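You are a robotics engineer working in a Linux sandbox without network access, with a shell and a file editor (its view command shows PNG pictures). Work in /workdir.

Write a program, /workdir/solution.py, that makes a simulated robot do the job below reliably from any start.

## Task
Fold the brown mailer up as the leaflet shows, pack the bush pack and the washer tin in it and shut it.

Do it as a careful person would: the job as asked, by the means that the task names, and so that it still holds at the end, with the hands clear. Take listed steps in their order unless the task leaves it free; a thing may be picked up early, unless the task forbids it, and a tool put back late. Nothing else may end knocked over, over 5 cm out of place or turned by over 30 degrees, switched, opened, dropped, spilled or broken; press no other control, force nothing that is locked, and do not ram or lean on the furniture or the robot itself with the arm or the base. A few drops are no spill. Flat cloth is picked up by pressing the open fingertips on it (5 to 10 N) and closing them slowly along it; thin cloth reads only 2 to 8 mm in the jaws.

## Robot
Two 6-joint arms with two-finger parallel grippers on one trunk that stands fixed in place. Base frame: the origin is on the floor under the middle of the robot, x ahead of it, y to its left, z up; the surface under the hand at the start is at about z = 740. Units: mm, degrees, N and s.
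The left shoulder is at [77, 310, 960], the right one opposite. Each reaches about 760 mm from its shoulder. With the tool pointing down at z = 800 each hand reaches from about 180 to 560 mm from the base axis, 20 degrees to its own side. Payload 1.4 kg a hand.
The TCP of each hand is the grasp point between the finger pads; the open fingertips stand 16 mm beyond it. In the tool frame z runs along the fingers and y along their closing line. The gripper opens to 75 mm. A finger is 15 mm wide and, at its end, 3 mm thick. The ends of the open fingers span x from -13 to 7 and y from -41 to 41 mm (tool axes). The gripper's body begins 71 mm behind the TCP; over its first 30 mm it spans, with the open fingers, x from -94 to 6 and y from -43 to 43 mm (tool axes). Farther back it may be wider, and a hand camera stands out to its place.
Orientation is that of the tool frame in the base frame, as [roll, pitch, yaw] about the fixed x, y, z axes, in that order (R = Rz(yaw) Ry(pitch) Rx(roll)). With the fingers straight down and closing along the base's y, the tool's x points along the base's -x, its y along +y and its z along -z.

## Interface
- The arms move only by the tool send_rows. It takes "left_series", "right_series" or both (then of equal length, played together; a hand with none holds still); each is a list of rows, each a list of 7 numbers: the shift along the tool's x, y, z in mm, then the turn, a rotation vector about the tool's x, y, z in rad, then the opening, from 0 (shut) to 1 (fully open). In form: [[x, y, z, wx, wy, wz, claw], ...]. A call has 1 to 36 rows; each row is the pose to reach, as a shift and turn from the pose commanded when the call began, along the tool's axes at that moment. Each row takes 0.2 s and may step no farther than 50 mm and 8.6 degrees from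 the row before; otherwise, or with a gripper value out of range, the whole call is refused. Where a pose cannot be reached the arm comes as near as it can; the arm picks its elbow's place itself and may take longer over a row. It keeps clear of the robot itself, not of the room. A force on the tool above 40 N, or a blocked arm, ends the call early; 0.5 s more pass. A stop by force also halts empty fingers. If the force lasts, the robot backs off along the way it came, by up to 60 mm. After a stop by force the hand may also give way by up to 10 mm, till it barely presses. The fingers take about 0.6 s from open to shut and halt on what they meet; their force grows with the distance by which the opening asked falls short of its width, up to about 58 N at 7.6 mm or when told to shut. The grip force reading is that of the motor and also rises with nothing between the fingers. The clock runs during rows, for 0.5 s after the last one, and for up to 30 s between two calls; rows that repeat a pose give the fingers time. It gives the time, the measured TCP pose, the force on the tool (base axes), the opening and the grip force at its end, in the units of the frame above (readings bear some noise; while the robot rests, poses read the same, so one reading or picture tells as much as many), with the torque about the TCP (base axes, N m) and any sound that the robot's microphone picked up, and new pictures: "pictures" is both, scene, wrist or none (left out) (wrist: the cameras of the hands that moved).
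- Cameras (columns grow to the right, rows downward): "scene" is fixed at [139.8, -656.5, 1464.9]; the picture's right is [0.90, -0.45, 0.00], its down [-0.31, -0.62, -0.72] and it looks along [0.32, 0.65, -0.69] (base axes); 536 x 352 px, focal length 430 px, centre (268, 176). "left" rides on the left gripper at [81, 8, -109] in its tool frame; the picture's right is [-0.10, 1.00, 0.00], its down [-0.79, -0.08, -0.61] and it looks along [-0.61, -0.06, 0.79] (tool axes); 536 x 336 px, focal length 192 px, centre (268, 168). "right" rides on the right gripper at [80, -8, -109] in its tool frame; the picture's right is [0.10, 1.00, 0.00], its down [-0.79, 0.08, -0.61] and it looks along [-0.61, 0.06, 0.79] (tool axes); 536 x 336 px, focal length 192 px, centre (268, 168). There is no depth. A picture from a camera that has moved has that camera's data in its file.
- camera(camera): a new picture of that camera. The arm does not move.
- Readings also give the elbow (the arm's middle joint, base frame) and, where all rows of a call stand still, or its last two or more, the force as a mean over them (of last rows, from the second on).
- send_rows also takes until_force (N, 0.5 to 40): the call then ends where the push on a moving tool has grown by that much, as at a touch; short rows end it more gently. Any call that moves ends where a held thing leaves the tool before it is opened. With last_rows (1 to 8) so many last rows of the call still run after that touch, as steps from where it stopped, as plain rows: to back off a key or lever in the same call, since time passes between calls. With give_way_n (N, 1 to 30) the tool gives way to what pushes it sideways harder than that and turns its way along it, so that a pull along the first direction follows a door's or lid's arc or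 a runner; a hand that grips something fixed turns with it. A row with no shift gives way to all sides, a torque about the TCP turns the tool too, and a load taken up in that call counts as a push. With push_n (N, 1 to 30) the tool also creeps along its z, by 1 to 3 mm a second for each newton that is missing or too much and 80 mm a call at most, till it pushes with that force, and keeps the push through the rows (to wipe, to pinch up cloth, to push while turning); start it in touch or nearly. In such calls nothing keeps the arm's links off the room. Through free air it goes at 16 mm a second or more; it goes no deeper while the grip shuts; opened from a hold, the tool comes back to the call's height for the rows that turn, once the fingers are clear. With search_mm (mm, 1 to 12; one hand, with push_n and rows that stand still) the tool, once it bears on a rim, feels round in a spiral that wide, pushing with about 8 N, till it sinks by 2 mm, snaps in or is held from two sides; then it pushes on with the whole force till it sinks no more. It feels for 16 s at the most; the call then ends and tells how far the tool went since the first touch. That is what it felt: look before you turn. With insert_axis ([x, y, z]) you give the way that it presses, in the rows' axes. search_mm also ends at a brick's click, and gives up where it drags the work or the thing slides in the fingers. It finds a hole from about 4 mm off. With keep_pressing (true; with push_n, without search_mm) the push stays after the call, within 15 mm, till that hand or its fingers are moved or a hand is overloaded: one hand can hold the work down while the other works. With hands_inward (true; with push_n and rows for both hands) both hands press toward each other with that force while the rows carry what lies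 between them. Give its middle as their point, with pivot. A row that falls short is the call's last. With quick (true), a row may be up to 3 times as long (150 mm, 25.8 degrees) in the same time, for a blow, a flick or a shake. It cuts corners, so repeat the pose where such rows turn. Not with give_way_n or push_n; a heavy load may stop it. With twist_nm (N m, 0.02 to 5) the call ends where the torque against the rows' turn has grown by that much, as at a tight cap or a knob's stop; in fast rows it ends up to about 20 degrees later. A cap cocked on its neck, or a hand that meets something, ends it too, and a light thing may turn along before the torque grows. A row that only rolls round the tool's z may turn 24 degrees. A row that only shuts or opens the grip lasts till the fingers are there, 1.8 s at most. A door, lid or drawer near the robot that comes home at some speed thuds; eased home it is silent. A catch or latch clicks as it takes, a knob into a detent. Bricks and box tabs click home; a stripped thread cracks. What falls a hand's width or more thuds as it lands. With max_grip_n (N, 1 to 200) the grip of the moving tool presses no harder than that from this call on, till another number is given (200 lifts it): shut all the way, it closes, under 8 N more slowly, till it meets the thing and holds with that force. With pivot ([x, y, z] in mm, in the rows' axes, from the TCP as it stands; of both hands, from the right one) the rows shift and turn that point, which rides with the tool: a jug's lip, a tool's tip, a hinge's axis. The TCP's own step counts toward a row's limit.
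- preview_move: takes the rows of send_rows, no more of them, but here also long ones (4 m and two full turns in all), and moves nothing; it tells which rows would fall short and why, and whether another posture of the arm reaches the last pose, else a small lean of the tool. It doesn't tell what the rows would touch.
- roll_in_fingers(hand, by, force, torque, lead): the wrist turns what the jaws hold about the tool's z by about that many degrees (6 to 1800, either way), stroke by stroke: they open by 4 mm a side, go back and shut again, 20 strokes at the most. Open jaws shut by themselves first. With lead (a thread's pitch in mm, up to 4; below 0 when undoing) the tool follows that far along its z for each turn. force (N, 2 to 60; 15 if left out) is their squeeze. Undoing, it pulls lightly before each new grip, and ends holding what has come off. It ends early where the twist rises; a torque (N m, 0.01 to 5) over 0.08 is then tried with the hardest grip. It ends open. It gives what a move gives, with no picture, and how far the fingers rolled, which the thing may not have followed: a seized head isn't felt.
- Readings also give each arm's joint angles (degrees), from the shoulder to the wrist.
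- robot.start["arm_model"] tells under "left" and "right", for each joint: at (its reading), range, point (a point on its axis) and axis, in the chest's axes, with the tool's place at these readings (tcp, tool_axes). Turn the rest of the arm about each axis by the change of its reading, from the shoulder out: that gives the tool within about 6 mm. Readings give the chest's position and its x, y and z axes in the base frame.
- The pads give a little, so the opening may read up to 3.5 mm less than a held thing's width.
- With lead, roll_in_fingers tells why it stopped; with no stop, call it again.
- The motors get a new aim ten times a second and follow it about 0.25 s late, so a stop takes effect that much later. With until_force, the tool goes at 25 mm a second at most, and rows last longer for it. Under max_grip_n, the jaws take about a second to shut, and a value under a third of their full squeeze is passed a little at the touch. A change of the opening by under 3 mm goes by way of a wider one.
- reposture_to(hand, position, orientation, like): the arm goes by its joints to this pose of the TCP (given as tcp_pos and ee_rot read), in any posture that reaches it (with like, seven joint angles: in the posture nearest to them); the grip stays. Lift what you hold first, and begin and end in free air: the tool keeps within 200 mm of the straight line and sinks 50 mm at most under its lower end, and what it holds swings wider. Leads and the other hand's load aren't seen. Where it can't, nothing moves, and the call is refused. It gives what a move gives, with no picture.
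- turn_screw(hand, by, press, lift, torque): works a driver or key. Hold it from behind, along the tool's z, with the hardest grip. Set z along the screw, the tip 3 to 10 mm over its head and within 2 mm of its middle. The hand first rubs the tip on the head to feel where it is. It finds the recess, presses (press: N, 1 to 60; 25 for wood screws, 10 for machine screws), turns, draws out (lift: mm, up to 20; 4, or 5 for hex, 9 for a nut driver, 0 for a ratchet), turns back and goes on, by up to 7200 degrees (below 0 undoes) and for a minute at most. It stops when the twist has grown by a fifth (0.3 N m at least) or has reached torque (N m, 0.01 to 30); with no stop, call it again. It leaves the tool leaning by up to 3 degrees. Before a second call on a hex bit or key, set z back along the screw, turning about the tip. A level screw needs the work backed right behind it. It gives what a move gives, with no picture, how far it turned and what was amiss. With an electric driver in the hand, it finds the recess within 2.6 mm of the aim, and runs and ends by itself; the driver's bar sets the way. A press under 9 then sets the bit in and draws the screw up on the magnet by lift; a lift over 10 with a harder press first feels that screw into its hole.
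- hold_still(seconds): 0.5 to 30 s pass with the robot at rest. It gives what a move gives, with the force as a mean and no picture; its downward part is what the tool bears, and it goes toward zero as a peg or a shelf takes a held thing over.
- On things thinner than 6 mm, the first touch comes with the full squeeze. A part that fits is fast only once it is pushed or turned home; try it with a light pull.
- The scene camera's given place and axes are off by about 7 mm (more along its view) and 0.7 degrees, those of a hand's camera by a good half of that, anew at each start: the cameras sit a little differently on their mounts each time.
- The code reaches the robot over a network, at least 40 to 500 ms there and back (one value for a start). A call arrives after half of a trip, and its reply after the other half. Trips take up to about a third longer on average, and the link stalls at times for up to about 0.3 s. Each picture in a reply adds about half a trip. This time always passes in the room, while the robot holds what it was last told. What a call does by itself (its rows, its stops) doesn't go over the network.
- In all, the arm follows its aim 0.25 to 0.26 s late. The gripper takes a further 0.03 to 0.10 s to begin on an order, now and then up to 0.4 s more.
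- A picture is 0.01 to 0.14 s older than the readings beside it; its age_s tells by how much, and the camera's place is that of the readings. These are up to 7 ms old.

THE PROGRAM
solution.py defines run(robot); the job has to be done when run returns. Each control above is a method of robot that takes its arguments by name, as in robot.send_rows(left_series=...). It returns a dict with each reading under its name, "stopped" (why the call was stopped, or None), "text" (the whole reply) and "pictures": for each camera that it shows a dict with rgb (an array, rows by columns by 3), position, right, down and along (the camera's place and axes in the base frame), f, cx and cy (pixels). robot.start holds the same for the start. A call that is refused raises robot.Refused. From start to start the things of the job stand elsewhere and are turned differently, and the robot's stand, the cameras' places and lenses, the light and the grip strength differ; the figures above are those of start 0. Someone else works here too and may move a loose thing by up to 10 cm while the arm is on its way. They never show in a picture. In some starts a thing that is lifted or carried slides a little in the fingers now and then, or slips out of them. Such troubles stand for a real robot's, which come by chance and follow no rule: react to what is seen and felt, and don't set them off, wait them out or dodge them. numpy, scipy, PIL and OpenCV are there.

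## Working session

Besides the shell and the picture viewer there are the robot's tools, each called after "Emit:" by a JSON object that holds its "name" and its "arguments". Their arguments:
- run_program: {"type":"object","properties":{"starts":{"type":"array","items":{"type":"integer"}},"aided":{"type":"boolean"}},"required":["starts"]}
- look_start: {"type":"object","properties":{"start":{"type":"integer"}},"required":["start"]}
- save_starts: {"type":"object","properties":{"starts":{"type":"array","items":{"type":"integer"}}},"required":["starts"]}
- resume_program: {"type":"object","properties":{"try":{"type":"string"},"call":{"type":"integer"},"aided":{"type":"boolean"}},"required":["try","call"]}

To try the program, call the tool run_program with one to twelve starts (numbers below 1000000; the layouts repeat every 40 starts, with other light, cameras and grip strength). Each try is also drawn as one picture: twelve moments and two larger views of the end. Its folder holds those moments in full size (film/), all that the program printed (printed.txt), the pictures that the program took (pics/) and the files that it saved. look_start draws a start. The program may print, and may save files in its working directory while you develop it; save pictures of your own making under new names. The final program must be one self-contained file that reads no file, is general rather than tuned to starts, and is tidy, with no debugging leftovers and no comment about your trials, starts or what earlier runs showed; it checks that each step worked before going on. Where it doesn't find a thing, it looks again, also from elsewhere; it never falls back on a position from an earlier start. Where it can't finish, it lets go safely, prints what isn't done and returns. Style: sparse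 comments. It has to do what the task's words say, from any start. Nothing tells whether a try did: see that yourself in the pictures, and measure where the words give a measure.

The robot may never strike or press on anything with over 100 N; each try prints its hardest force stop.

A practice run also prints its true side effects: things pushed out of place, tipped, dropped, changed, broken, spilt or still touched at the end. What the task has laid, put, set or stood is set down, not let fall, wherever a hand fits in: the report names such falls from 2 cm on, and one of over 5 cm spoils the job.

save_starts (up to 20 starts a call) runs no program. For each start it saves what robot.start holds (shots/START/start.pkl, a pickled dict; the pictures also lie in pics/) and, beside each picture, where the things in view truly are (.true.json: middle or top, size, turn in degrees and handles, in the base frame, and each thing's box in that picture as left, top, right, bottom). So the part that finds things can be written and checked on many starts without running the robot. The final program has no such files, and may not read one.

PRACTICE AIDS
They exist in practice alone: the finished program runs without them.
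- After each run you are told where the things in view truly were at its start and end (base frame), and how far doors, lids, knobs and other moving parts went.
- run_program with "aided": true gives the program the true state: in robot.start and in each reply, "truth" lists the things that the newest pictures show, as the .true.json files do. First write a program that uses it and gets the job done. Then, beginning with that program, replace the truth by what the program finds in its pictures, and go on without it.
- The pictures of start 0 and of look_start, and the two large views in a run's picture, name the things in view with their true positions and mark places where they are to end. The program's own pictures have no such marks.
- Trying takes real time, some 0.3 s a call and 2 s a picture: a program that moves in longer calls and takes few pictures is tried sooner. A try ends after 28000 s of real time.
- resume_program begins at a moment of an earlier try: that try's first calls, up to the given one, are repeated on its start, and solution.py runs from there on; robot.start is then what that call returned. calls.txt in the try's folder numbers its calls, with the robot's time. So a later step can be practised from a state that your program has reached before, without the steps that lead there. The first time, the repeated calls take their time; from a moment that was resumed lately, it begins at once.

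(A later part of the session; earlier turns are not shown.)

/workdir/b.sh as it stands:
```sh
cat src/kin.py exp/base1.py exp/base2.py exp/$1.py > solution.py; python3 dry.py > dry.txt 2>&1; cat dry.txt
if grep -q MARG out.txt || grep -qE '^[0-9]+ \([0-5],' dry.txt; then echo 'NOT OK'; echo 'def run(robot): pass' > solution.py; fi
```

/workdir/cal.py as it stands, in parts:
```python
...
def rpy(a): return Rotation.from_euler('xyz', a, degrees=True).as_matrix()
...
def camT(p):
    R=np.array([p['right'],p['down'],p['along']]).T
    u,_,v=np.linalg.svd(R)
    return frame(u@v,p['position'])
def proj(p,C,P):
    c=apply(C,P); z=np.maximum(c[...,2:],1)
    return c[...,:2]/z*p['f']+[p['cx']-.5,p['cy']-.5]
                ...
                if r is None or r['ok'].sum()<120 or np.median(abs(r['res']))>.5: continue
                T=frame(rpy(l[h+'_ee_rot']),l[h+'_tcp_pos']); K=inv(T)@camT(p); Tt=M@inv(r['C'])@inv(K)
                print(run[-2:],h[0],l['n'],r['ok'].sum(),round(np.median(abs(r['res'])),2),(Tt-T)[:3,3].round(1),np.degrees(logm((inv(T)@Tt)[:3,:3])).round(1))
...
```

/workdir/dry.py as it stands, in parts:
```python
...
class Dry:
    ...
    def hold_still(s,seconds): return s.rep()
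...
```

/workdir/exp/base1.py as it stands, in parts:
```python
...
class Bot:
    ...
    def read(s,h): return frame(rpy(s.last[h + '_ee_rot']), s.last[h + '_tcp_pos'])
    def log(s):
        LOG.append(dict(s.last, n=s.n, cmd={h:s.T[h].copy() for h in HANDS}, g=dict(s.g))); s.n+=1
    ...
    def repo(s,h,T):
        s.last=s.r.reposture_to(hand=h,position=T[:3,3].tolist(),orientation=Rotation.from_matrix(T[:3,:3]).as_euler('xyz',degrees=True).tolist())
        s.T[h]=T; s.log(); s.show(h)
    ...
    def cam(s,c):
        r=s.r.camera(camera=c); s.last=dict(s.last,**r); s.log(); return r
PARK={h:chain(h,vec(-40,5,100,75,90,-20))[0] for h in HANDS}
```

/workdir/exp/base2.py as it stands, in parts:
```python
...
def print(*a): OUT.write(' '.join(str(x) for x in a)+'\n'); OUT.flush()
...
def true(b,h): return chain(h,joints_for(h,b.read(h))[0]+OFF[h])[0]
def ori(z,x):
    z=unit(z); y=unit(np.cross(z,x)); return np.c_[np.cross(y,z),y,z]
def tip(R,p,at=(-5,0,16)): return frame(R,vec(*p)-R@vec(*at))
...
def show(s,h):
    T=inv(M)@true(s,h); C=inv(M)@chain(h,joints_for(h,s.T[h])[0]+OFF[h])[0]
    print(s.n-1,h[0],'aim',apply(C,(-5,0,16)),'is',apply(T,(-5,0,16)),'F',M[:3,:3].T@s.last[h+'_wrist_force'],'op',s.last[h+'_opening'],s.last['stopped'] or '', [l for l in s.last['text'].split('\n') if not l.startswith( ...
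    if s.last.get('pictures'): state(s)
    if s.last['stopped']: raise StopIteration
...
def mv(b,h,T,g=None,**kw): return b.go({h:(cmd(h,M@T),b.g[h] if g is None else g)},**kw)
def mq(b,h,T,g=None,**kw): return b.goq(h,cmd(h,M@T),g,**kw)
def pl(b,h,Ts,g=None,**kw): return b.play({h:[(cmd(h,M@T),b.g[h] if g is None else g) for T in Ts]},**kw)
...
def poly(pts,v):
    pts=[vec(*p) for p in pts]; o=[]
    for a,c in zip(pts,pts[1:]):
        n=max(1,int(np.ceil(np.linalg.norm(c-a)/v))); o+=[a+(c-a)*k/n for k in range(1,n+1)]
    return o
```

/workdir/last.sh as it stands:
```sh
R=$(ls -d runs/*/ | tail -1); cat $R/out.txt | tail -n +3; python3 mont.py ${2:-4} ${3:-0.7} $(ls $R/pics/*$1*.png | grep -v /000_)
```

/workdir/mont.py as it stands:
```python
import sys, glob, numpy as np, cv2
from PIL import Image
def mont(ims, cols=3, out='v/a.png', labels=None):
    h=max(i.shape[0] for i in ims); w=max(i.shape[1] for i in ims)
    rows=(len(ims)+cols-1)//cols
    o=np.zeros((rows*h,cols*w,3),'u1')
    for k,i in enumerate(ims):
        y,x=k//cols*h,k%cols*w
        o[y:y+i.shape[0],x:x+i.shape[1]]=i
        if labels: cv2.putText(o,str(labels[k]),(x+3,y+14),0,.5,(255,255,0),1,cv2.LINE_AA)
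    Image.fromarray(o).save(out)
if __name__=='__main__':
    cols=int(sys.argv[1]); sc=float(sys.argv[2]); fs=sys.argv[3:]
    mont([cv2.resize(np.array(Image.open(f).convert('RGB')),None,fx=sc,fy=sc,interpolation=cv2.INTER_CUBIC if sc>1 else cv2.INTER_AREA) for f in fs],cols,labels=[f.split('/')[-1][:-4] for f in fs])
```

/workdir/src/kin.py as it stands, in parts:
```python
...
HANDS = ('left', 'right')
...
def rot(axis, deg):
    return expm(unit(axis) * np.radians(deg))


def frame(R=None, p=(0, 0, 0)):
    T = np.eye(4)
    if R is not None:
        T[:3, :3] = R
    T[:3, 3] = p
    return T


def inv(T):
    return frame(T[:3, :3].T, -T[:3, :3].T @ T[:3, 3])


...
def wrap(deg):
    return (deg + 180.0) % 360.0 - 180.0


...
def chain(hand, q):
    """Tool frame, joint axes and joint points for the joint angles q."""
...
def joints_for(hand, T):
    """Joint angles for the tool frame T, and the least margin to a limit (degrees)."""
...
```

```bash
cd /workdir && sed -n 3,9p runs/017*/out.txt; sh last.sh left 5 0.5 2>&1 | grep -B1 '^    ' | grep -v '^--' | cut -c1-190 | sed 's/aim.* F/F/; s/^ *\[.*\] -[89].*[0-9] {/{/' | paste - -
```

```text
3 l aim [-100.5  -77.    38.7] is [-102.1  -77.1   40.4] F [-0.6  0.2  1.9] op 74.9  
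4 l aim [-100.5  -77.     8.7] is [-101.6  -76.    10.2] F [-0.7  0.4  1.5] op 74.9  
5 l aim [-100.5  -77.    -8.3] is [-101.5  -77.4   -0.9] F [-0.7  1.1 25.2] op 74.9  
6 l aim [-102.9  -78.9    8.3] is [-102.9  -78.9    8.3] F [-0.6 -0.2  6.4] op 64.4 stopped in row 7 (left hand): the force on the tool passed its limit at 40 N (the readings are from after the stop); the commanded pose is now the measured one 
     [363.0, 47.0, 742.0] -93.0 0 {}
6 l F [-0.6 -0.2  6.4] op 64.4 stopped in row 7 (left hand): the force on the tool passed its limit at 40 N (the readings are from after 	{}
```

```bash
cd /workdir && cat > exp/e6.py <<'E'
def ang(b,n): 
    return ([x['now'] for x in b.last['truth'] if n in x['name']] or [0])[0]
def main(b):
    for h in HANDS: b.repo(h,PARK[h])
    h='left'
    R0=ori((0,0,-1),(0,-1,0)); sg=np.sign(R0[0,1])
    RR=ori((-.7,0,-1),(1,0,0))
    mq(b,'right',tip(RR,(125,-45,30),(6,0,16)),1); mv(b,'right',tip(RR,(125,-45,-7),(6,0,16)),v=10)
    Q=lambda d,z,a=0:tip(rot(Y,-a)@R0,(-84.8+d,-82,z),(0,0,16))
    mq(b,h,Q(-60,50),0)
    def push(*pts):
        pl(b,h,[Q(*p) for p in poly([cur[0],*pts],12)],pictures='wrist'); cur[0]=pts[-1]
    for a,o in ((0,8),(0,16),(10,16),(-10,16),(10,24),(20,24)):
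        mv(b,h,Q(-57,15,a),0,v=15); mv(b,h,Q(-57,-.7,a),0,v=8)
        pl(b,h,[Q(-52+o*k,z,a) for k,z in ((0,-.7),(.5,-.5),(1,0),(1,0),(1,4),(1.1,9),(1.2,14))],pictures='wrist')
        mv(b,h,Q(-62,15,a),0,v=15)
    def P(a,z,w=69): return tip(rot(Y,a)@R0,(-63,-82,z),(0,sg*w/2,16))
    mv(b,'right',tip(RR,(125,-45,30),(6,0,16))); mv(b,'right',tip(RR,(225,-45,30),(6,0,16)))
    mv(b,h,P(-2,25,75),1,v=5)
    for z in (10,-4): mv(b,h,P(-2,z,75),v=15)
    pl(b,h,[P(-2,-4)]*5,0,max_grip_n=8)
    pl(b,h,[P(a,-4-a/10) for a in (5,12,19,26,33)],0,pictures='wrist')
    pl(b,h,[P(33,2,75)]*2+[P(26,12,75)],1,max_grip_n=200)
    mv(b,h,P(0,50,70),pictures='wrist')
    mv(b,'right',tip(RR,(125,-45,30),(6,0,16)),1); mv(b,'right',tip(RR,(125,-45,-7),(6,0,16)),v=10)
    mv(b,h,Q(-65,50),0,v=5); mv(b,h,Q(-65,1),0,v=15)
    cur=[(-65,1)]
    up=[(-43,1),(-38,15),(-26,27),(-15,30)]
    push(*up,(-5,20)); push((-50,20))
    if ang(b,'left front ear')<30: return
    push((-5,20)); b.r.hold_still(seconds=10); push((-50,20))
    push((10,20)); push((-50,20))
    push((22,20)); push((-50,20))
    push((35,20)); push((-50,20))
    push((35,20),(35,5)); push((20,20),(-50,20))
    push((35,20),(35,0)); push((20,20),(-50,20))
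    push((-50,70),(50,70),(50,30),(0,30)); push((50,30))
    push((-12,30)); push((50,30))
    push((-25,25)); push((50,30))
    push((-35,15)); push((-20,30),(50,30))
    push((-35,15),(-35,2)); push((-20,30),(50,30))
    push((50,70),(-65,70),(-65,1),*up,(-5,20)); push((-50,20))
    push((22,20)); push((-50,20))
E
sh b.sh e6; cat > sh.sh <<'E'
R=$(ls -d runs/*/ | tail -1); cat $R/out.txt | grep -B1 '^    ' | grep -v '^--' | cut -c1-190 | sed 's/^ *\[\(.*\), 74..0\] \(-[89][0-9]\).0 [0-9]* {/\1 \2 {/' | paste - - | tr -s ' '; tail -1 $R/out.txt | cut -c1-250
E
```

```text
(no output)
```

Emit:
{"name": "run_program", "arguments": {"starts": [19], "aided": true}}

```text
start 19: the program ran to its end; ended at 64 s after 44 calls; force stops 0; side effects: mailer right front ear is still touched; mailer right side is still touched; picture: runs/018_start19/film.png
truly, at the start (base frame, mm): brown mailer middle [364.0, 47.0, 741.0], turned -93.0 degrees; bush pack middle [583.0, 243.0, 750.0], turned -69.0 degrees; brown mailer inside top [368.0, 47.0, 743.0], turned -93.0 degrees; washer tin middle [488.0, -148.0, 749.0], turned -103.0 degrees; sealing sleeve middle [369.0, 570.0, 749.0], turned -90.0 degrees; blanking slide middle [441.0, 615.0, 799.0], turned -90.0 degrees; sealing sleeve middle [373.0, 510.0, 749.0], turned -90.0 degrees; sealing sleeve middle [373.0, 630.0, 749.0], turned -90.0 degrees; test nipple middle [442.0, 530.0, 766.0], turned -90.0 degrees; blanking slide middle [489.0, 615.0, 799.0], turned -90.0 degrees; test nipple middle [490.0, 530.0, 766.0], turned -90.0 degrees; nipple holder middle [490.0, 530.0, 750.0], turned -90.0 degrees; slide holder middle [490.0, 615.0, 755.0], turned -90.0 degrees; blanking slide middle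 [537.0, 615.0, 799.0], turned -90.0 degrees; test nipple middle [538.0, 530.0, 766.0], turned -90.0 degrees; clamp bar middle [330.0, 860.0, 746.0], turned -90.0 degrees
truly, at the end (base frame, mm): brown mailer middle [365.0, 49.0, 741.0], turned -93.0 degrees; bush pack middle [583.0, 243.0, 750.0], turned -69.0 degrees; brown mailer inside top [369.0, 49.0, 743.0], turned -93.0 degrees; washer tin middle [488.0, -148.0, 749.0], turned -103.0 degrees; brown mailer left front ear middle [285.0, 161.0, 742.0], turned to 0.7 degrees (shut 90.0, open 0.0); brown mailer right front ear middle [275.0, -56.0, 741.0], turned to -0.1 degrees (shut 90.0, open 0.0); brown mailer right outer wall middle [360.0, -72.0, 741.0], turned to -0.0 degrees (shut 90.0, open 0.0); brown mailer right wall top middle [358.0, -108.0, 741.0], turned to 0.4 degrees (shut 90.0, open 0.0); brown mailer right inner wall middle [357.0, -143.0, 742.0], turned to -0.0 degrees (shut 90.0, open 0.0); brown mailer left outer wall middle [370.0, 170.0, 742.0], turned to 0.0 degrees (shut 90.0, open 0.0); brown mailer left wall top middle [372.0, 206.0, 742.0], turned to -0.0 degrees (shut 90.0, open 0.0); brown mailer left inner wall middle [374.0, 241.0, 742.0], turned to -0.0 degrees (shut 90.0, open 0.0); brown mailer right back ear middle [445.0, -64.0, 742.0], turned to 1.1 degrees (shut 90.0, open 0.0); brown mailer front wall middle [279.0, 53.0, 741.0], turned to 0.0 degrees (shut 90.0, open 0.0); brown mailer left back ear middle [455.0, 154.0, 742.0], turned to 0.0 degrees (shut 90.0, open 0.0); brown mailer back wall middle [452.0, 45.0, 742.0], turned to 0.0 degrees (shut 90.0, open 0.0)
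truly, parts that move: brown mailer left inner wall turns from 90 (shut) to 0 (open) degrees: 0 at the start, 0 to 0 on the way, -0 at the end; brown mailer right front ear turns from 90 (shut) to 0 (open) degrees: -0 at the start, -0.1 to 0.8 on the way, -0.1 at the end; brown mailer right outer wall turns from 90 (shut) to 0 (open) degrees: -0 at the start, -0 to 0.8 on the way, -0 at the end; brown mailer right wall top turns from 90 (shut) to 0 (open) degrees: 0 at the start, 0 to 0.5 on the way, 0.4 at the end; brown mailer right inner wall turns from 90 (shut) to 0 (open) degrees: 0 at the start, 0 to 0 on the way, -0 at the end; brown mailer right back ear turns from 90 (shut) to 0 (open) degrees: 0 at the start, 0 to 1.1 on the way, 1.1 at the end; brown mailer front wall turns from 90 (shut) to 0 (open) degrees: 0 at the start, -0.2 to 0 on the way, 0 at the end; brown mailer back wall turns from 90 (shut) to 0 (open) degrees: -0 at the start, -0 to -0 on the way, 0 at the end
```

```bash
cd /workdir && sh sh.sh
```

```text
8 l aim [-127.2 -77. 14. ] is [-137.6 -77.8 12.4] F [-4.3 -0.1 -3. ] op 0.0 	365.0, 50.0 -93 {'left front ear': 10.1}
12 l aim [-117.6 -77. 14. ] is [-136.4 -77.3 13. ] F [-7.8 0.8 -1.9] op 0.0 	365.0, 50.0 -93 {'left front ear': 13.9}
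16 l aim [-117.6 -77. 14. ] is [-136.7 -78.3 9.6] F [-8.8 -0.8 -1.5] op 0.0 	365.0, 50.0 -93 {'left front ear': 11.5, 'right back ear': 1.1}
20 l aim [-117.6 -77. 14. ] is [-118.5 -76.7 12.7] F [-0.1 1.6 -2.7] op 0.0 	365.0, 50.0 -93 {'right back ear': 1.1}
24 l aim [-108. -77. 14.] is [-136.4 -78.5 9.3] F [-10.3 1.5 -1.6] op 0.0 	366.0, 51.0 -93 {'left front ear': 10.6, 'right back ear': 1.1}
28 l aim [-108. -77. 14.] is [-136.8 -78.4 4.6] F [-10.9 0.5 -1.6] op 0.0 	366.0, 51.0 -93 {'left front ear': 5.2, 'right back ear': 1.1}
36 l aim [-91.9 -77. 11.5] is [-96.4 -76.9 15.6] F [-1.7 -2. 5.5] op 34.3 	365.0, 52.0 -93 {'right back ear': 1.1}
38 l aim [-98. -77. 50.] is [-98.5 -76.9 49.2] F [ 1.4 4. -0.6] op 74.9 	363.0, 46.0 -92 {'right back ear': 1.1}
43 l aim [-89.8 -77. 20. ] is [-91.8 -76.9 20.9] F [-2.7 -3.2 1.9] op 0.0 	365.0, 49.0 -93 {'right back ear': 1.1}
44 l aim [-134.8 -77. 20. ] is [-135.7 -78.1 19.2] F [ 1.3 2.6 -2.2] op 0.0 	365.0, 49.0 -93 {'right back ear': 1.1}
     [365.0, 49.0, 741.0] -93.0 0 {'right back ear': 1.1}
```

```bash
cd /workdir && python3 - <<'E'
s=open('exp/e6.py').read()
a=s.index("    for a,o in"); c=s.index("    push(*up,(-5,20)); push((-50,20))")
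s=s[:a]+"""    mv(b,h,Q(-57,15),0,v=15); mv(b,h,Q(-57,-.7),0,v=8)
    cur=[(-57,-.7)]
    up=[(-52,-.7),(-44,-.5),(-36,0),(-36,.1),(-36,4),(-33,14),(-26,27),(-15,34),(-5,34)]
"""+s[c:]
open('exp/e6.py','w').write(s)
E
sh b.sh e6
```

```text
(no output)
```

Emit:
{"name": "run_program", "arguments": {"starts": [19], "aided": true}}

```text
start 19: the program ran to its end; ended at 17 s after 9 calls; force stops 0; side effects: mailer right front ear is still touched; mailer right side is still touched; picture: runs/019_start19/film.png
truly, at the start (base frame, mm): brown mailer middle [364.0, 47.0, 741.0], turned -93.0 degrees; bush pack middle [583.0, 243.0, 750.0], turned -69.0 degrees; brown mailer inside top [368.0, 47.0, 743.0], turned -93.0 degrees; washer tin middle [488.0, -148.0, 749.0], turned -103.0 degrees; sealing sleeve middle [369.0, 570.0, 749.0], turned -90.0 degrees; blanking slide middle [441.0, 615.0, 799.0], turned -90.0 degrees; sealing sleeve middle [373.0, 510.0, 749.0], turned -90.0 degrees; sealing sleeve middle [373.0, 630.0, 749.0], turned -90.0 degrees; test nipple middle [442.0, 530.0, 766.0], turned -90.0 degrees; blanking slide middle [489.0, 615.0, 799.0], turned -90.0 degrees; test nipple middle [490.0, 530.0, 766.0], turned -90.0 degrees; nipple holder middle [490.0, 530.0, 750.0], turned -90.0 degrees; slide holder middle [490.0, 615.0, 755.0], turned -90.0 degrees; blanking slide middle [537.0, 615.0, 799.0], turned -90.0 degrees; test nipple middle [538.0, 530.0, 766.0], turned -90.0 degrees; clamp bar middle [330.0, 860.0, 746.0], turned -90.0 degrees
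truly, at the end (base frame, mm): brown mailer middle [365.0, 50.0, 741.0], turned -93.0 degrees; bush pack middle [583.0, 243.0, 750.0], turned -69.0 degrees; brown mailer inside top [369.0, 50.0, 743.0], turned -93.0 degrees; washer tin middle [488.0, -148.0, 749.0], turned -103.0 degrees; brown mailer left front ear middle [286.0, 163.0, 744.0], turned to 4.8 degrees (shut 90.0, open 0.0); brown mailer right outer wall middle [359.0, -71.0, 741.0], turned to -0.0 degrees (shut 90.0, open 0.0); brown mailer right front ear middle [274.0, -54.0, 741.0], turned to -0.1 degrees (shut 90.0, open 0.0); brown mailer right wall top middle [357.0, -107.0, 741.0], turned to 0.4 degrees (shut 90.0, open 0.0); brown mailer right inner wall middle [355.0, -142.0, 742.0], turned to -0.0 degrees (shut 90.0, open 0.0); brown mailer left outer wall middle [372.0, 171.0, 742.0], turned to -0.0 degrees (shut 90.0, open 0.0); brown mailer left wall top middle [374.0, 206.0, 742.0], turned to -0.0 degrees (shut 90.0, open 0.0); brown mailer left inner wall middle [376.0, 242.0, 742.0], turned to -0.0 degrees (shut 90.0, open 0.0); brown mailer right back ear middle [444.0, -63.0, 742.0], turned to 0.0 degrees (shut 90.0, open 0.0); brown mailer front wall middle [279.0, 55.0, 741.0], turned to 0.0 degrees (shut 90.0, open 0.0); brown mailer left back ear middle [456.0, 154.0, 742.0], turned to -0.0 degrees (shut 90.0, open 0.0); brown mailer back wall middle [452.0, 45.0, 742.0], turned to 0.0 degrees (shut 90.0, open 0.0)
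truly, parts that move: brown mailer left inner wall turns from 90 (shut) to 0 (open) degrees: 0 at the start, 0 to 0 on the way, -0 at the end; brown mailer right front ear turns from 90 (shut) to 0 (open) degrees: -0 at the start, -0.1 to -0 on the way, -0.1 at the end; brown mailer right outer wall turns from 90 (shut) to 0 (open) degrees: -0 at the start, -0 to -0 on the way, -0 at the end; brown mailer right wall top turns from 90 (shut) to 0 (open) degrees: 0 at the start, 0 to 0.4 on the way, 0.4 at the end; brown mailer right inner wall turns from 90 (shut) to 0 (open) degrees: 0 at the start, 0 to 0 on the way, -0 at the end; brown mailer right back ear turns from 90 (shut) to 0 (open) degrees: 0 at the start, 0 to 0 on the way, 0 at the end; brown mailer front wall turns from 90 (shut) to 0 (open) degrees: 0 at the start, 0 to 0 on the way, 0 at the end; brown mailer back wall turns from 90 (shut) to 0 (open) degrees: -0 at the start, -0 to -0 on the way, 0 at the end
```

```bash
cd /workdir && sh sh.sh
```

```text
8 l aim [-89.8 -77. 20. ] is [-91.1 -76.5 20.6] F [-1.6 -0.3 1.4] op 0.0 	365.0, 50.0 -93 {'left front ear': 4.8}
9 l aim [-134.8 -77. 20. ] is [-135.1 -77.4 18.5] F [ 1. 3. -0.5] op 0.0 	365.0, 50.0 -93 {'left front ear': 4.8}
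     [365.0, 50.0, 741.0] -93.0 0 {'left front ear': 4.8}
```

```bash
cd /workdir && python3 - <<'E'
s=open('exp/e6.py').read()
s=s.replace("    push(*up,(-5,20)); push((-50,20))\n","""    for i in range(4):
        push(*up,(-5,20)); push((-60,20),(-57,-.7))
        if ang(b,'left front ear')>30: break
""",1)
open('exp/e6.py','w').write(s)
E
sh b.sh e6
```

```text
(no output)
```

Emit:
{"name": "run_program", "arguments": {"starts": [19], "aided": true}}

```text
start 19: the program ran to its end; ended at 100 s after 40 calls; force stops 0; side effects: mailer right front ear is still touched; mailer right side is still touched; picture: runs/020_start19/film.png
truly, at the start (base frame, mm): brown mailer middle [364.0, 47.0, 741.0], turned -93.0 degrees; bush pack middle [583.0, 243.0, 750.0], turned -69.0 degrees; brown mailer inside top [368.0, 47.0, 743.0], turned -93.0 degrees; washer tin middle [488.0, -148.0, 749.0], turned -103.0 degrees; sealing sleeve middle [369.0, 570.0, 749.0], turned -90.0 degrees; blanking slide middle [441.0, 615.0, 799.0], turned -90.0 degrees; sealing sleeve middle [373.0, 510.0, 749.0], turned -90.0 degrees; sealing sleeve middle [373.0, 630.0, 749.0], turned -90.0 degrees; test nipple middle [442.0, 530.0, 766.0], turned -90.0 degrees; blanking slide middle [489.0, 615.0, 799.0], turned -90.0 degrees; test nipple middle [490.0, 530.0, 766.0], turned -90.0 degrees; nipple holder middle [490.0, 530.0, 750.0], turned -90.0 degrees; slide holder middle [490.0, 615.0, 755.0], turned -90.0 degrees; blanking slide middle [537.0, 615.0, 799.0], turned -90.0 degrees; test nipple middle [538.0, 530.0, 766.0], turned -90.0 degrees; clamp bar middle [330.0, 860.0, 746.0], turned -90.0 degrees
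truly, at the end (base frame, mm): brown mailer middle [366.0, 53.0, 741.0], turned -93.0 degrees; bush pack middle [583.0, 243.0, 750.0], turned -69.0 degrees; brown mailer inside top [370.0, 53.0, 743.0], turned -93.0 degrees; washer tin middle [488.0, -148.0, 749.0], turned -103.0 degrees; brown mailer left front ear middle [287.0, 154.0, 763.0], turned to 61.5 degrees (shut 90.0, open 0.0); brown mailer right outer wall middle [360.0, -68.0, 741.0], turned to -0.0 degrees (shut 90.0, open 0.0); brown mailer right front ear middle [275.0, -51.0, 741.0], turned to -0.1 degrees (shut 90.0, open 0.0); brown mailer right wall top middle [358.0, -104.0, 741.0], turned to 0.4 degrees (shut 90.0, open 0.0); brown mailer right inner wall middle [356.0, -139.0, 742.0], turned to -0.0 degrees (shut 90.0, open 0.0); brown mailer left outer wall middle [373.0, 174.0, 742.0], turned to 0.0 degrees (shut 90.0, open 0.0); brown mailer left wall top middle [375.0, 209.0, 742.0], turned to -0.0 degrees (shut 90.0, open 0.0); brown mailer left inner wall middle [377.0, 245.0, 742.0], turned to -0.0 degrees (shut 90.0, open 0.0); brown mailer right back ear middle [445.0, -61.0, 742.0], turned to 0.7 degrees (shut 90.0, open 0.0); brown mailer front wall middle [280.0, 57.0, 741.0], turned to 0.0 degrees (shut 90.0, open 0.0); brown mailer left back ear middle [457.0, 157.0, 742.0], turned to 0.0 degrees (shut 90.0, open 0.0); brown mailer back wall middle [453.0, 48.0, 742.0], turned to 0.0 degrees (shut 90.0, open 0.0)
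truly, parts that move: brown mailer left inner wall turns from 90 (shut) to 0 (open) degrees: 0 at the start, 0 to 0 on the way, -0 at the end; brown mailer right front ear turns from 90 (shut) to 0 (open) degrees: -0 at the start, -0.1 to -0 on the way, -0.1 at the end; brown mailer right outer wall turns from 90 (shut) to 0 (open) degrees: -0 at the start, -0 to -0 on the way, -0 at the end; brown mailer right wall top turns from 90 (shut) to 0 (open) degrees: 0 at the start, 0 to 0.5 on the way, 0.4 at the end; brown mailer right inner wall turns from 90 (shut) to 0 (open) degrees: 0 at the start, 0 to 0 on the way, -0 at the end; brown mailer right back ear turns from 90 (shut) to 0 (open) degrees: 0 at the start, 0 to 0.7 on the way, 0.7 at the end; brown mailer front wall turns from 90 (shut) to 0 (open) degrees: 0 at the start, 0 to 0 on the way, 0 at the end; brown mailer back wall turns from 90 (shut) to 0 (open) degrees: -0 at the start, -0 to -0 on the way, 0 at the end
```

```bash
cd /workdir && sh sh.sh | sed 's/op 0.0.*{/{/'
```

```text
8 l aim [-89.8 -77. 20. ] is [-91.7 -76.1 20.8] F [-0.5 0.5 0.6] {'left front ear': 4.6}
9 l aim [-141.8 -77. -0.7] is [-143.6 -76.7 0.4] F [-0.5 0.3 2.7] {'left front ear': 4.6}
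10 l aim [-89.8 -77. 20. ] is [-129.2 -78.9 25.3] F [-11.5 3.5 8.9] {'left front ear': 35.8}
11 l aim [-141.8 -77. -0.7] is [-143.9 -77.5 -0.1] F [0.4 0.9 0.3] {'left front ear': 23.6}
12 l aim [-89.8 -77. 20. ] is [-91.8 -77.6 21.1] F [-1.5 0.8 2.2] {'left front ear': 96.8}
13 l aim [-141.8 -77. -0.7] is [-144.3 -76.9 0.9] F [-0. 0.4 2.2] {'left front ear': 47.3}
14 l aim [-89.8 -77. 20. ] is [-92.9 -77.1 19.6] F [-3.1 -2.8 0.3] {'left front ear': 96.7}
15 l aim [-134.8 -77. 20. ] is [-134.9 -76.6 18.4] F [ 0.7 2.6 -2.2] {'left front ear': 56.5}
16 l aim [-74.8 -77. 20. ] is [-80.1 -78. 19.2] F [-4. -2.1 1.1] {'left front ear': 123.2}
17 l aim [-134.8 -77. 20. ] is [-135.9 -78.1 18.8] F [ 1.4 3.1 -2.2] {'left front ear': 61.3}
18 l aim [-62.8 -77. 20. ] is [-67.4 -78.6 21.5] F [-4.3 -2.6 2.1] {'left front ear': 141.6}
19 l aim [-134.8 -77. 20. ] is [-135.4 -77.9 19. ] F [ 1.4 2.6 -1.3] {'left front ear': 71.3}
20 l aim [-49.8 -77. 20. ] is [-53.8 -78.2 20. ] F [-1.9 -2.2 1.2] {'left front ear': 154.7}
21 l aim [-134.8 -77. 20. ] is [-134.6 -78.2 19.7] F [ 2. 2.1 -0.6] {'left front ear': 79.2}
22 l aim [-49.8 -77. 5. ] is [-51.6 -77.9 8. ] F [-0.5 -0.7 4.7] {'left front ear': 172.0}
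23 l aim [-134.8 -77. 20. ] is [-135.5 -78.2 19.1] F [ 1.2 2.5 -2.7] {'left front ear': 88.8}
24 l aim [-49.8 -77. -0. ] is [-51.2 -77.9 6.9] F [-1.3 -0.2 19.4] {'left front ear': 172.0}
25 l aim [-134.8 -77. 20. ] is [-134. -78.8 19.1] F [ 0.8 -0.3 -0.5] {'left front ear': 93.9}
26 l aim [-84.8 -77. 30. ] is [-84. -77.5 30.3] F [ 1.8 2.9 -2. ] {'left front ear': 90.1}
27 l aim [-34.8 -77. 30. ] is [-33.9 -76.4 31.4] F [-1.8 -2.2 -0.7] {'left front ear': 90.0}
28 l aim [-96.8 -77. 30. ] is [-96.1 -78.5 29.4] F [ 2. 3.5 -1.7] {'left front ear': 74.3}
29 l aim [-34.8 -77. 30. ] is [-33.5 -76.8 31.8] F [-2.3 -2.1 1. ] {'left front ear': 74.3}
30 l aim [-109.8 -77. 25. ] is [-107.7 -77.7 24.9] F [ 2.4 2.4 -1.1] {'left front ear': 50.3}
31 l aim [-34.8 -77. 30. ] is [-34.2 -77.4 31.1] F [-2.3 -2.9 1.8] {'left front ear': 73.9}
32 l aim [-119.8 -77. 15. ] is [-117.2 -77. 14.4] F [ 2. 1.7 -0.6] {'left front ear': 24.7}
33 l aim [-34.8 -77. 30. ] is [-33.4 -77. 30.4] F [-1.6 -2.4 0.3] {'left front ear': 56.9}
34 l aim [-119.8 -77. 2. ] is [-118.5 -77.3 3.5] F [ 0.4 -1.2 2.4] {'left front ear': 3.4}
35 l aim [-34.8 -77. 30. ] is [-34. -76.6 31. ] F [-2. -2.3 0.9] {'left front ear': 35.1}
36 l aim [-89.8 -77. 20. ] is [-92.2 -77. 21. ] F [-0.9 -0.5 1.3] {'left front ear': 99.1}
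37 l aim [-134.8 -77. 20. ] is [-136.1 -78.2 19.6] F [ 1.4 3.3 -0.8] {'left front ear': 55.3}
38 l aim [-62.8 -77. 20. ] is [-67.1 -77.2 20.1] F [-2.7 -3.3 1.6] {'left front ear': 145.7}
39 l aim [-134.8 -77. 20. ] is [-135.8 -77.8 18.9] F [ 2.3 2.7 -1.8] {'left front ear': 61.6}
     [366.0, 53.0, 741.0] -93.0 0 {'left front ear': 61.6}
```

```bash
cd /workdir && cat >> exp/base2.py <<'E'
def ang(b,n): 
    return ([x['now'] for x in b.last['truth'] if n in x['name']] or [0])[0]
def wait(b,h,s):
    b.last=b.r.hold_still(seconds=s); b.cam(h); b.show(h)
E
cat > exp/e7.py <<'E'
def main(b):
    for h in HANDS: b.repo(h,PARK[h])
    h='right'
    RL=ori((.8,0,-1),(-1,0,0))
    mq(b,'left',tip(RL,(0,65,30),(6,0,16)),1)
    mv(b,'left',tip(RL,(0,65,-10),(6,0,16)),v=10)
    R0=ori((0,0,-1),(1,0,0))
    Q=lambda d,z,a=10,s=0:tip(rot(X,a)@rot(Y,s)@R0,(35,-54+d,z),(6,0,16))
    mq(b,h,Q(-75,50),0)
    def push(*pts):
        pl(b,h,[Q(*p) for p in poly([cur[0],*pts],12)],pictures='wrist'); cur[0]=pts[-1]
    for a,s,o in ((5,25,20),(5,0,12),(5,0,28),(5,0,20)):
        mv(b,h,Q(-73,15,a,s),0,v=15); mv(b,h,Q(-73,-1,a,s),0,v=8)
        pl(b,h,[Q(-67+o*k,z,a,s) for k,z in ((0,-1),(.5,-.5),(1,0),(1,0),(1,4),(1,10))],pictures='wrist')
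        wait(b,h,1); wait(b,h,2)
        mv(b,h,Q(-78,12,a,s),0,v=15)
    mv(b,h,Q(-73,-1,a,s),0,v=8)
    pl(b,h,[Q(-67+o*k,z,a,s) for k,z in ((0,-1),(.5,-.5),(1,0),(1,0),(1,4),(1,12))],pictures='wrist')
    for z in (18,24,30,36):
        pl(b,h,[Q(-np.sqrt(65**2-z*z)-2+o,z,a,s)],pictures='wrist')
    mv(b,h,Q(-78,30,a,s),0,v=15,pictures='wrist')
E
sh b.sh e7
```

```text
4 (30, '', '') (7, 'fin+') (37, 'left', [25.0, 42.0, 99.0, 24.0, 54.0, -58.0])
```

Emit:
{"name": "run_program", "arguments": {"starts": [19], "aided": true}}

```text
start 19: the program ran to its end; ended at 59 s after 44 calls; force stops 0; side effects: mailer is still touched; picture: runs/021_start19/film.png
truly, at the start (base frame, mm): brown mailer middle [364.0, 47.0, 741.0], turned -93.0 degrees; bush pack middle [583.0, 243.0, 750.0], turned -69.0 degrees; brown mailer inside top [368.0, 47.0, 743.0], turned -93.0 degrees; washer tin middle [488.0, -148.0, 749.0], turned -103.0 degrees; sealing sleeve middle [369.0, 570.0, 749.0], turned -90.0 degrees; blanking slide middle [441.0, 615.0, 799.0], turned -90.0 degrees; sealing sleeve middle [373.0, 510.0, 749.0], turned -90.0 degrees; sealing sleeve middle [373.0, 630.0, 749.0], turned -90.0 degrees; test nipple middle [442.0, 530.0, 766.0], turned -90.0 degrees; blanking slide middle [489.0, 615.0, 799.0], turned -90.0 degrees; test nipple middle [490.0, 530.0, 766.0], turned -90.0 degrees; nipple holder middle [490.0, 530.0, 750.0], turned -90.0 degrees; slide holder middle [490.0, 615.0, 755.0], turned -90.0 degrees; blanking slide middle [537.0, 615.0, 799.0], turned -90.0 degrees; test nipple middle [538.0, 530.0, 766.0], turned -90.0 degrees; clamp bar middle [330.0, 860.0, 746.0], turned -90.0 degrees
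truly, at the end (base frame, mm): brown mailer middle [374.0, 34.0, 741.0], turned -91.0 degrees; bush pack middle [583.0, 243.0, 750.0], turned -69.0 degrees; brown mailer inside top [378.0, 34.0, 743.0], turned -91.0 degrees; washer tin middle [488.0, -148.0, 749.0], turned -103.0 degrees; brown mailer back wall middle [461.0, 33.0, 741.0], turned to 0.0 degrees (shut 90.0, open 0.0); brown mailer front wall middle [288.0, 36.0, 741.0], turned to -0.0 degrees (shut 90.0, open 0.0); brown mailer left back ear middle [461.0, 142.0, 742.0], turned to 0.1 degrees (shut 90.0, open 0.0); brown mailer lid middle [546.0, 31.0, 742.0], turned to 0.0 degrees (shut 90.0, open 0.0); brown mailer right back ear middle [457.0, -76.0, 742.0], turned to 0.2 degrees (shut 90.0, open 0.0); brown mailer right front ear middle [287.0, -73.0, 742.0], turned to 0.0 degrees (shut 90.0, open 0.0); brown mailer left outer wall middle [376.0, 155.0, 742.0], turned to 0.4 degrees (shut 90.0, open 0.0); brown mailer left front ear middle [291.0, 144.0, 742.0], turned to 0.0 degrees (shut 90.0, open 0.0); brown mailer left lid wing middle [547.0, 132.0, 742.0], turned to 0.0 degrees (shut 90.0, open 0.0); brown mailer right outer wall middle [372.0, -87.0, 742.0], turned to 0.0 degrees (shut 90.0, open 0.0); brown mailer right lid wing middle [544.0, -70.0, 742.0], turned to 0.0 degrees (shut 90.0, open 0.0); brown mailer left wall top middle [377.0, 191.0, 742.0], turned to -0.0 degrees (shut 90.0, open 0.0)
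truly, parts that move: brown mailer left inner wall turns from 90 (shut) to 0 (open) degrees: 0 at the start, 0 to 0 on the way, 0 at the end; brown mailer back wall turns from 90 (shut) to 0 (open) degrees: -0 at the start, -0 to 0.5 on the way, 0 at the end; brown mailer left back ear turns from 90 (shut) to 0 (open) degrees: 0 at the start, 0 to 0.1 on the way, 0.1 at the end; brown mailer lid turns from 90 (shut) to 0 (open) degrees: -0 at the start, -0 to -0 on the way, 0 at the end; brown mailer right back ear turns from 90 (shut) to 0 (open) degrees: 0 at the start, 0 to 0.2 on the way, 0.2 at the end; brown mailer left outer wall turns from 90 (shut) to 0 (open) degrees: -0 at the start, -0 to 0.5 on the way, 0.4 at the end; brown mailer left lid wing turns from 90 (shut) to 0 (open) degrees: 0 at the start, 0 to 0 on the way, 0 at the end; brown mailer right outer wall turns from 90 (shut) to 0 (open) degrees: -0 at the start, -0 to 0.1 on the way, 0 at the end
```

```bash
cd /workdir && sh sh.sh
```

```text
8 r aim [ 25. -101.4 14.6] is [ 29.1 -115.4 9.2] F [-2.3 -2.1 -3.8] op 0.0 	368.0, 40.0 -93 {'front wall': 3.5}
9 r aim [ 25. -101.4 14.6] is [ 29.3 -115.5 9.5] F [-2.9 -1.4 -3.1] op 0.0 ['taken']	368.0, 40.0 -93 {'front wall': 4.0}
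10 r aim [ 25. -101.4 14.6] is [ 29.6 -115.4 9.5] F [-0.7 -2.2 -2.3] op 0.0 ['taken']	368.0, 40.0 -93 {'front wall': 4.0}
14 r aim [ 24. -109. 10.] is [ 24.2 -115.3 7. ] F [-0.5 -1.3 -3.4] op 0.0 	368.0, 39.0 -92 {'front wall': 5.6}
15 r aim [ 24. -109. 10.] is [ 24.3 -115.2 7.1] F [-0.3 -1.6 -3. ] op 0.0 ['taken']	368.0, 39.0 -92 {'front wall': 5.6}
16 r aim [ 24. -109. 10.] is [ 24.4 -115.2 7.3] F [-0.4 -2.8 -3.5] op 0.0 ['taken']	368.0, 39.0 -92 {'front wall': 5.6}
20 r aim [ 24. -93. 10.] is [ 28.4 -108.9 6. ] F [-1.1 -5.4 -2.3] op 0.0 	373.0, 36.0 -92 {'front wall': 4.9}
21 r aim [ 24. -93. 10.] is [ 28.4 -108.8 6.1] F [-1. -4.6 -3.3] op 0.0 ['taken']	373.0, 36.0 -91 {'front wall': 5.0}
22 r aim [ 24. -93. 10.] is [ 28.5 -108.8 6.3] F [-0.7 -4.4 -1.7] op 0.0 ['taken']	373.0, 36.0 -91 {'front wall': 5.1}
26 r aim [ 24. -101. 10.] is [ 23.9 -109.6 6.1] F [-1.1 -3.3 -4. ] op 0.0 	373.0, 36.0 -91 {'front wall': 5.2}
27 r aim [ 24. -101. 10.] is [ 24. -109.7 6.1] F [ 0.2 -2.6 -3.4] op 0.0 ['taken']	373.0, 35.0 -91 {'front wall': 5.3}
28 r aim [ 24. -101. 10.] is [ 24.1 -109.6 6.3] F [-2. -2. -2.3] op 0.0 ['taken']	374.0, 35.0 -91 {'front wall': 5.5}
31 r aim [ 24. -101. 12.] is [ 24. -109.2 7.8] F [-0.5 -3.5 -3.1] op 0.0 	374.0, 35.0 -91 {'front wall': 6.6}
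32 r aim [ 24. -98.5 18. ] is [ 25.7 -107.5 13.7] F [ 0.2 -3.6 -3.8] op 0.0 	374.0, 34.0 -91 {'front wall': 10.5}
33 r aim [ 24. -96.4 24. ] is [ 22.8 -96.5 22.1] F [-0.2 -0.4 -2.3] op 0.0 	374.0, 34.0 -91 {}
34 r aim [ 24. -93.7 30. ] is [ 22.3 -94.5 27.4] F [ 0.6 -1.2 -2. ] op 0.0 	374.0, 34.0 -91 {}
35 r aim [ 24. -90.1 36. ] is [ 22. -91.3 34.9] F [-0.2 -0.8 -2.6] op 0.0 	374.0, 34.0 -91 {}
36 r aim [ 24. -132. 30.] is [ 23.3 -131.8 29.2] F [-2.7 0.8 0. ] op 0.0 	374.0, 34.0 -91 {}
     [374.0, 34.0, 741.0] -91.0 0 {}
```

```bash
cd /workdir && cat > t.py <<'E'
from cal import *
import glob
A=[]
for f in sorted(glob.glob('runs/0*/log.pkl')):
    if f[5:8] in ('003','007','008','009','014','005','006'): continue
    for l in pickle.load(open(f,'rb'))[3:]:
        if l['stopped']: break
        for h in HANDS:
            T=frame(rpy(l[h+'_ee_rot']),l[h+'_tcp_pos']); q=joints_for(h,T)[0]; qc=joints_for(h,l['cmd'][h])[0]
            _,ax,pt=chain(h,q); J=np.c_[np.cross(ax,T[:3,3]-pt)/1000,ax]
            tau=-J@np.r_[l[h+'_wrist_force'],l[h+'_wrist_torque']]
            A.append(np.r_[h=='left',int(f[5:8]),np.radians(qc-q),tau])
A=np.array(A); print(len(A))
im=np.full((600,1200,3),255,'u1')
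for j in range(6):
    for hh in (0,1):
        S=A[A[:,0]==hh]; x,y=S[:,2+j],S[:,8+j]; c=np.polyfit(x,y,1); print(j,hh,c,np.std(y-np.polyval(c,x)).round(2),np.degrees(abs(x).max()).round(1))
    x,y=A[:,2+j],A[:,8+j]; sx,sy=abs(x).max(),abs(y).max()
    for a,b,hh in zip(x,y,A[:,0]): cv2.circle(im,(int(j%3*400+200+190*a/sx),int(j//3*300+150-140*b/sy)),1,(255*int(hh),0,0))
    cv2.putText(im,f'J{j+1} {np.degrees(sx):.1f}deg {sy:.2f}Nm',(j%3*400+5,j//3*300+15),0,.5,(0,0,0))
mont([im],1)
E
python3 t.py
```

```text
780
0 0 [186.09   0.11] 0.47 0.4
0 1 [143.93   0.2 ] 0.49 0.8
1 0 [259.9    0.47] 1.04 1.2
1 1 [268.96   0.4 ] 1.42 1.5
2 0 [82.87  0.54] 0.83 2.2
2 1 [122.45   0.33] 0.94 1.1
3 0 [8.34 0.08] 0.44 2.4
3 1 [15.94  0.07] 0.65 4.6
4 0 [15.16  0.02] 0.13 3.8
4 1 [13.89  0.02] 0.14 9.4
5 0 [10.28 -0.02] 0.08 1.3
5 1 [10.83  0.  ] 0.08 3.1
```

View /workdir/v/a.png

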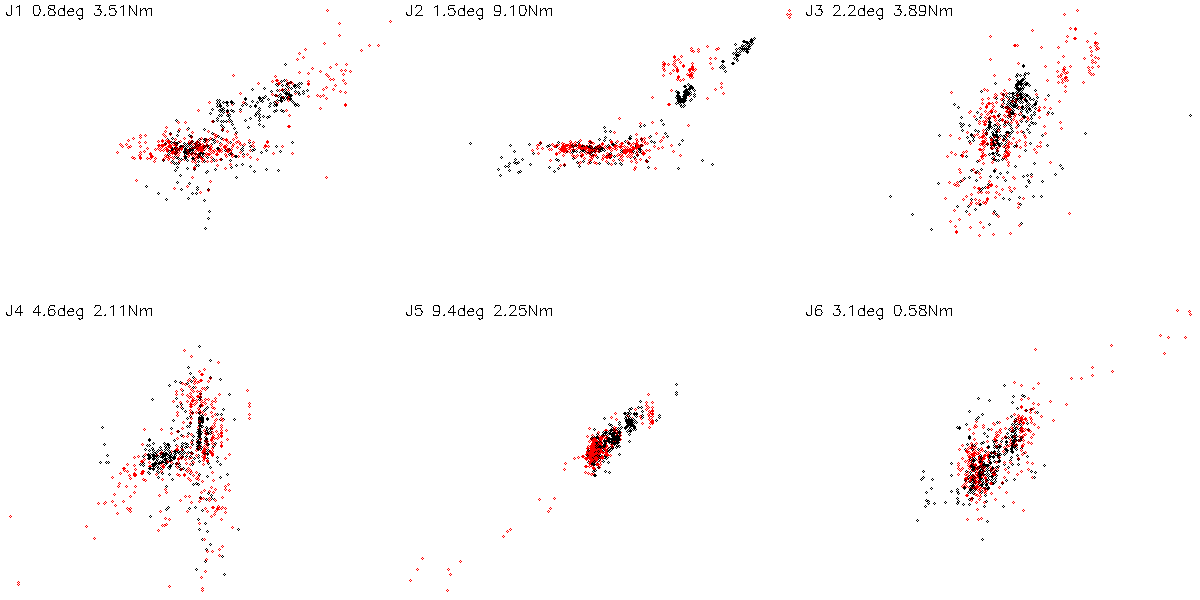

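```bash
cd /workdir && cat > t.py <<'E'
from cal import *
import glob
ims=[];lab=[]
for s in range(40):
    d=pickle.load(open(f'shots/{s}/start.pkl','rb')); T={}
    for f in glob.glob(f'shots/{s}/pics/*.true.json'):
        for t in json.load(open(f))['things']: T.setdefault(t['name'],[]).append(t)
    m=T['brown mailer'][0]; sl=T.get('sealing sleeve'); 
    g=lambda n:[int(v) for v in T[n][0]['centre'][:2]] if n in T else None
    print(s,'edge',int(min(t['centre'][0] for t in sl)-153) if sl else None,'fix y',int(min(t['centre'][1] for t in sl)) if sl else None,'M',g('brown mailer'),int(wrap(m['yaw']+90)),g('bush pack'),g('washer tin'),end=' | ' if s%2==0 else '\n')
    p=d['pictures']['scene']; xs=np.arange(950,50,-5.5); ys=np.arange(600,-600,-5.5); P=np.stack([*np.meshgrid(xs,ys,indexing='ij'),np.full((len(xs),len(ys)),740.)],-1)
    uv=proj(p,inv(camT(p)),P).astype('f4'); im=cv2.remap(p['rgb'],uv[...,0],uv[...,1],cv2.INTER_LINEAR)
    for x in (200,400,600,800): im[int((950-x)/5.5),::6]=(255,0,0)
    im[::6,109]=(255,0,0)
    ims.append(im)
mont(ims,8,labels=range(40))
E
python3 t.py
```

```text
0 edge 216 fix y 510 M [353, -37] -26 [569, 317] [455, -371] | 1 edge None fix y None M [284, -111] -44 [222, 126] [271, -397]
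2 edge None fix y None M [366, 70] 5 [457, 306] [386, -215] | 3 edge 266 fix y 410 M [445, -16] 27 [500, 292] [390, -335]
4 edge 170 fix y 560 M [393, 182] -76 [536, 402] [515, -189] | 5 edge None fix y None M [330, -11] 26 [325, 300] [344, -364]
6 edge 116 fix y 360 M [345, -165] 81 [417, 262] [368, -505] | 7 edge 266 fix y 460 M [438, -77] 11 [518, 252] [665, -246]
8 edge 266 fix y 560 M [503, 37] -65 [499, 349] [348, -228] | 9 edge None fix y None M [440, -103] 82 [332, 187] [656, -267]
10 edge 220 fix y 410 M [490, -132] -135 [318, 158] [517, -446] | 11 edge None fix y None M [429, 74] -48 [359, 296] [521, -303]
12 edge 266 fix y 410 M [484, -98] -24 [589, 303] [511, -383] | 13 edge 266 fix y 510 M [413, 30] -30 [579, 247] [516, -239]
14 edge 116 fix y 510 M [291, 4] 11 [410, 208] [440, -287] | 15 edge 266 fix y 360 M [404, -160] -29 [576, 223] [640, -422]
16 edge 166 fix y 410 M [350, -84] 73 [433, 222] [454, -382] | 17 edge 216 fix y 410 M [360, -62] 7 [585, 103] [510, -297]
18 edge 166 fix y 510 M [284, 2] 6 [451, 213] [397, -256] | 19 edge 216 fix y 510 M [364, 47] -3 [583, 243] [488, -148]
20 edge None fix y None M [369, -107] 39 [466, 240] [345, -332] | 21 edge 266 fix y 460 M [431, 77] 63 [391, 364] [426, -265]
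22 edge 166 fix y 410 M [332, -12] -71 [410, 193] [256, -363] | 23 edge None fix y None M [471, 49] -57 [334, 475] [502, -260]
24 edge 320 fix y 560 M [522, 9] -141 [535, 319] [624, -246] | 25 edge None fix y None M [419, 144] -68 [445, 482] [393, -243]
26 edge 270 fix y 560 M [451, 27] -36 [636, 383] [502, -244] | 27 edge 270 fix y 360 M [455, -140] 32 [394, 203] [535, -483]
28 edge 266 fix y 360 M [506, -272] -124 [582, 97] [596, -527] | 29 edge 220 fix y 560 M [469, 156] -96 [384, 404] [653, -224]
30 edge None fix y None M [318, 77] -23 [378, 347] [341, -208] | 31 edge 166 fix y 510 M [396, 80] -131 [411, 294] [391, -323]
32 edge 316 fix y 460 M [450, -125] 114 [443, 304] [427, -416] | 33 edge 316 fix y 410 M [446, -77] 29 [541, 206] [679, -288]
34 edge 316 fix y 360 M [500, -83] -35 [564, 276] [495, -358] | 35 edge None fix y None M [355, -35] -19 [398, 272] [367, -345]
36 edge None fix y None M [358, -69] 57 [425, 271] [309, -300] | 37 edge None fix y None M [458, 37] -17 [557, 354] [543, -224]
38 edge 220 fix y 410 M [462, -3] 67 [359, 292] [512, -347] | 39 edge 216 fix y 510 M [432, 118] 82 [599, 381] [311, -242]
```

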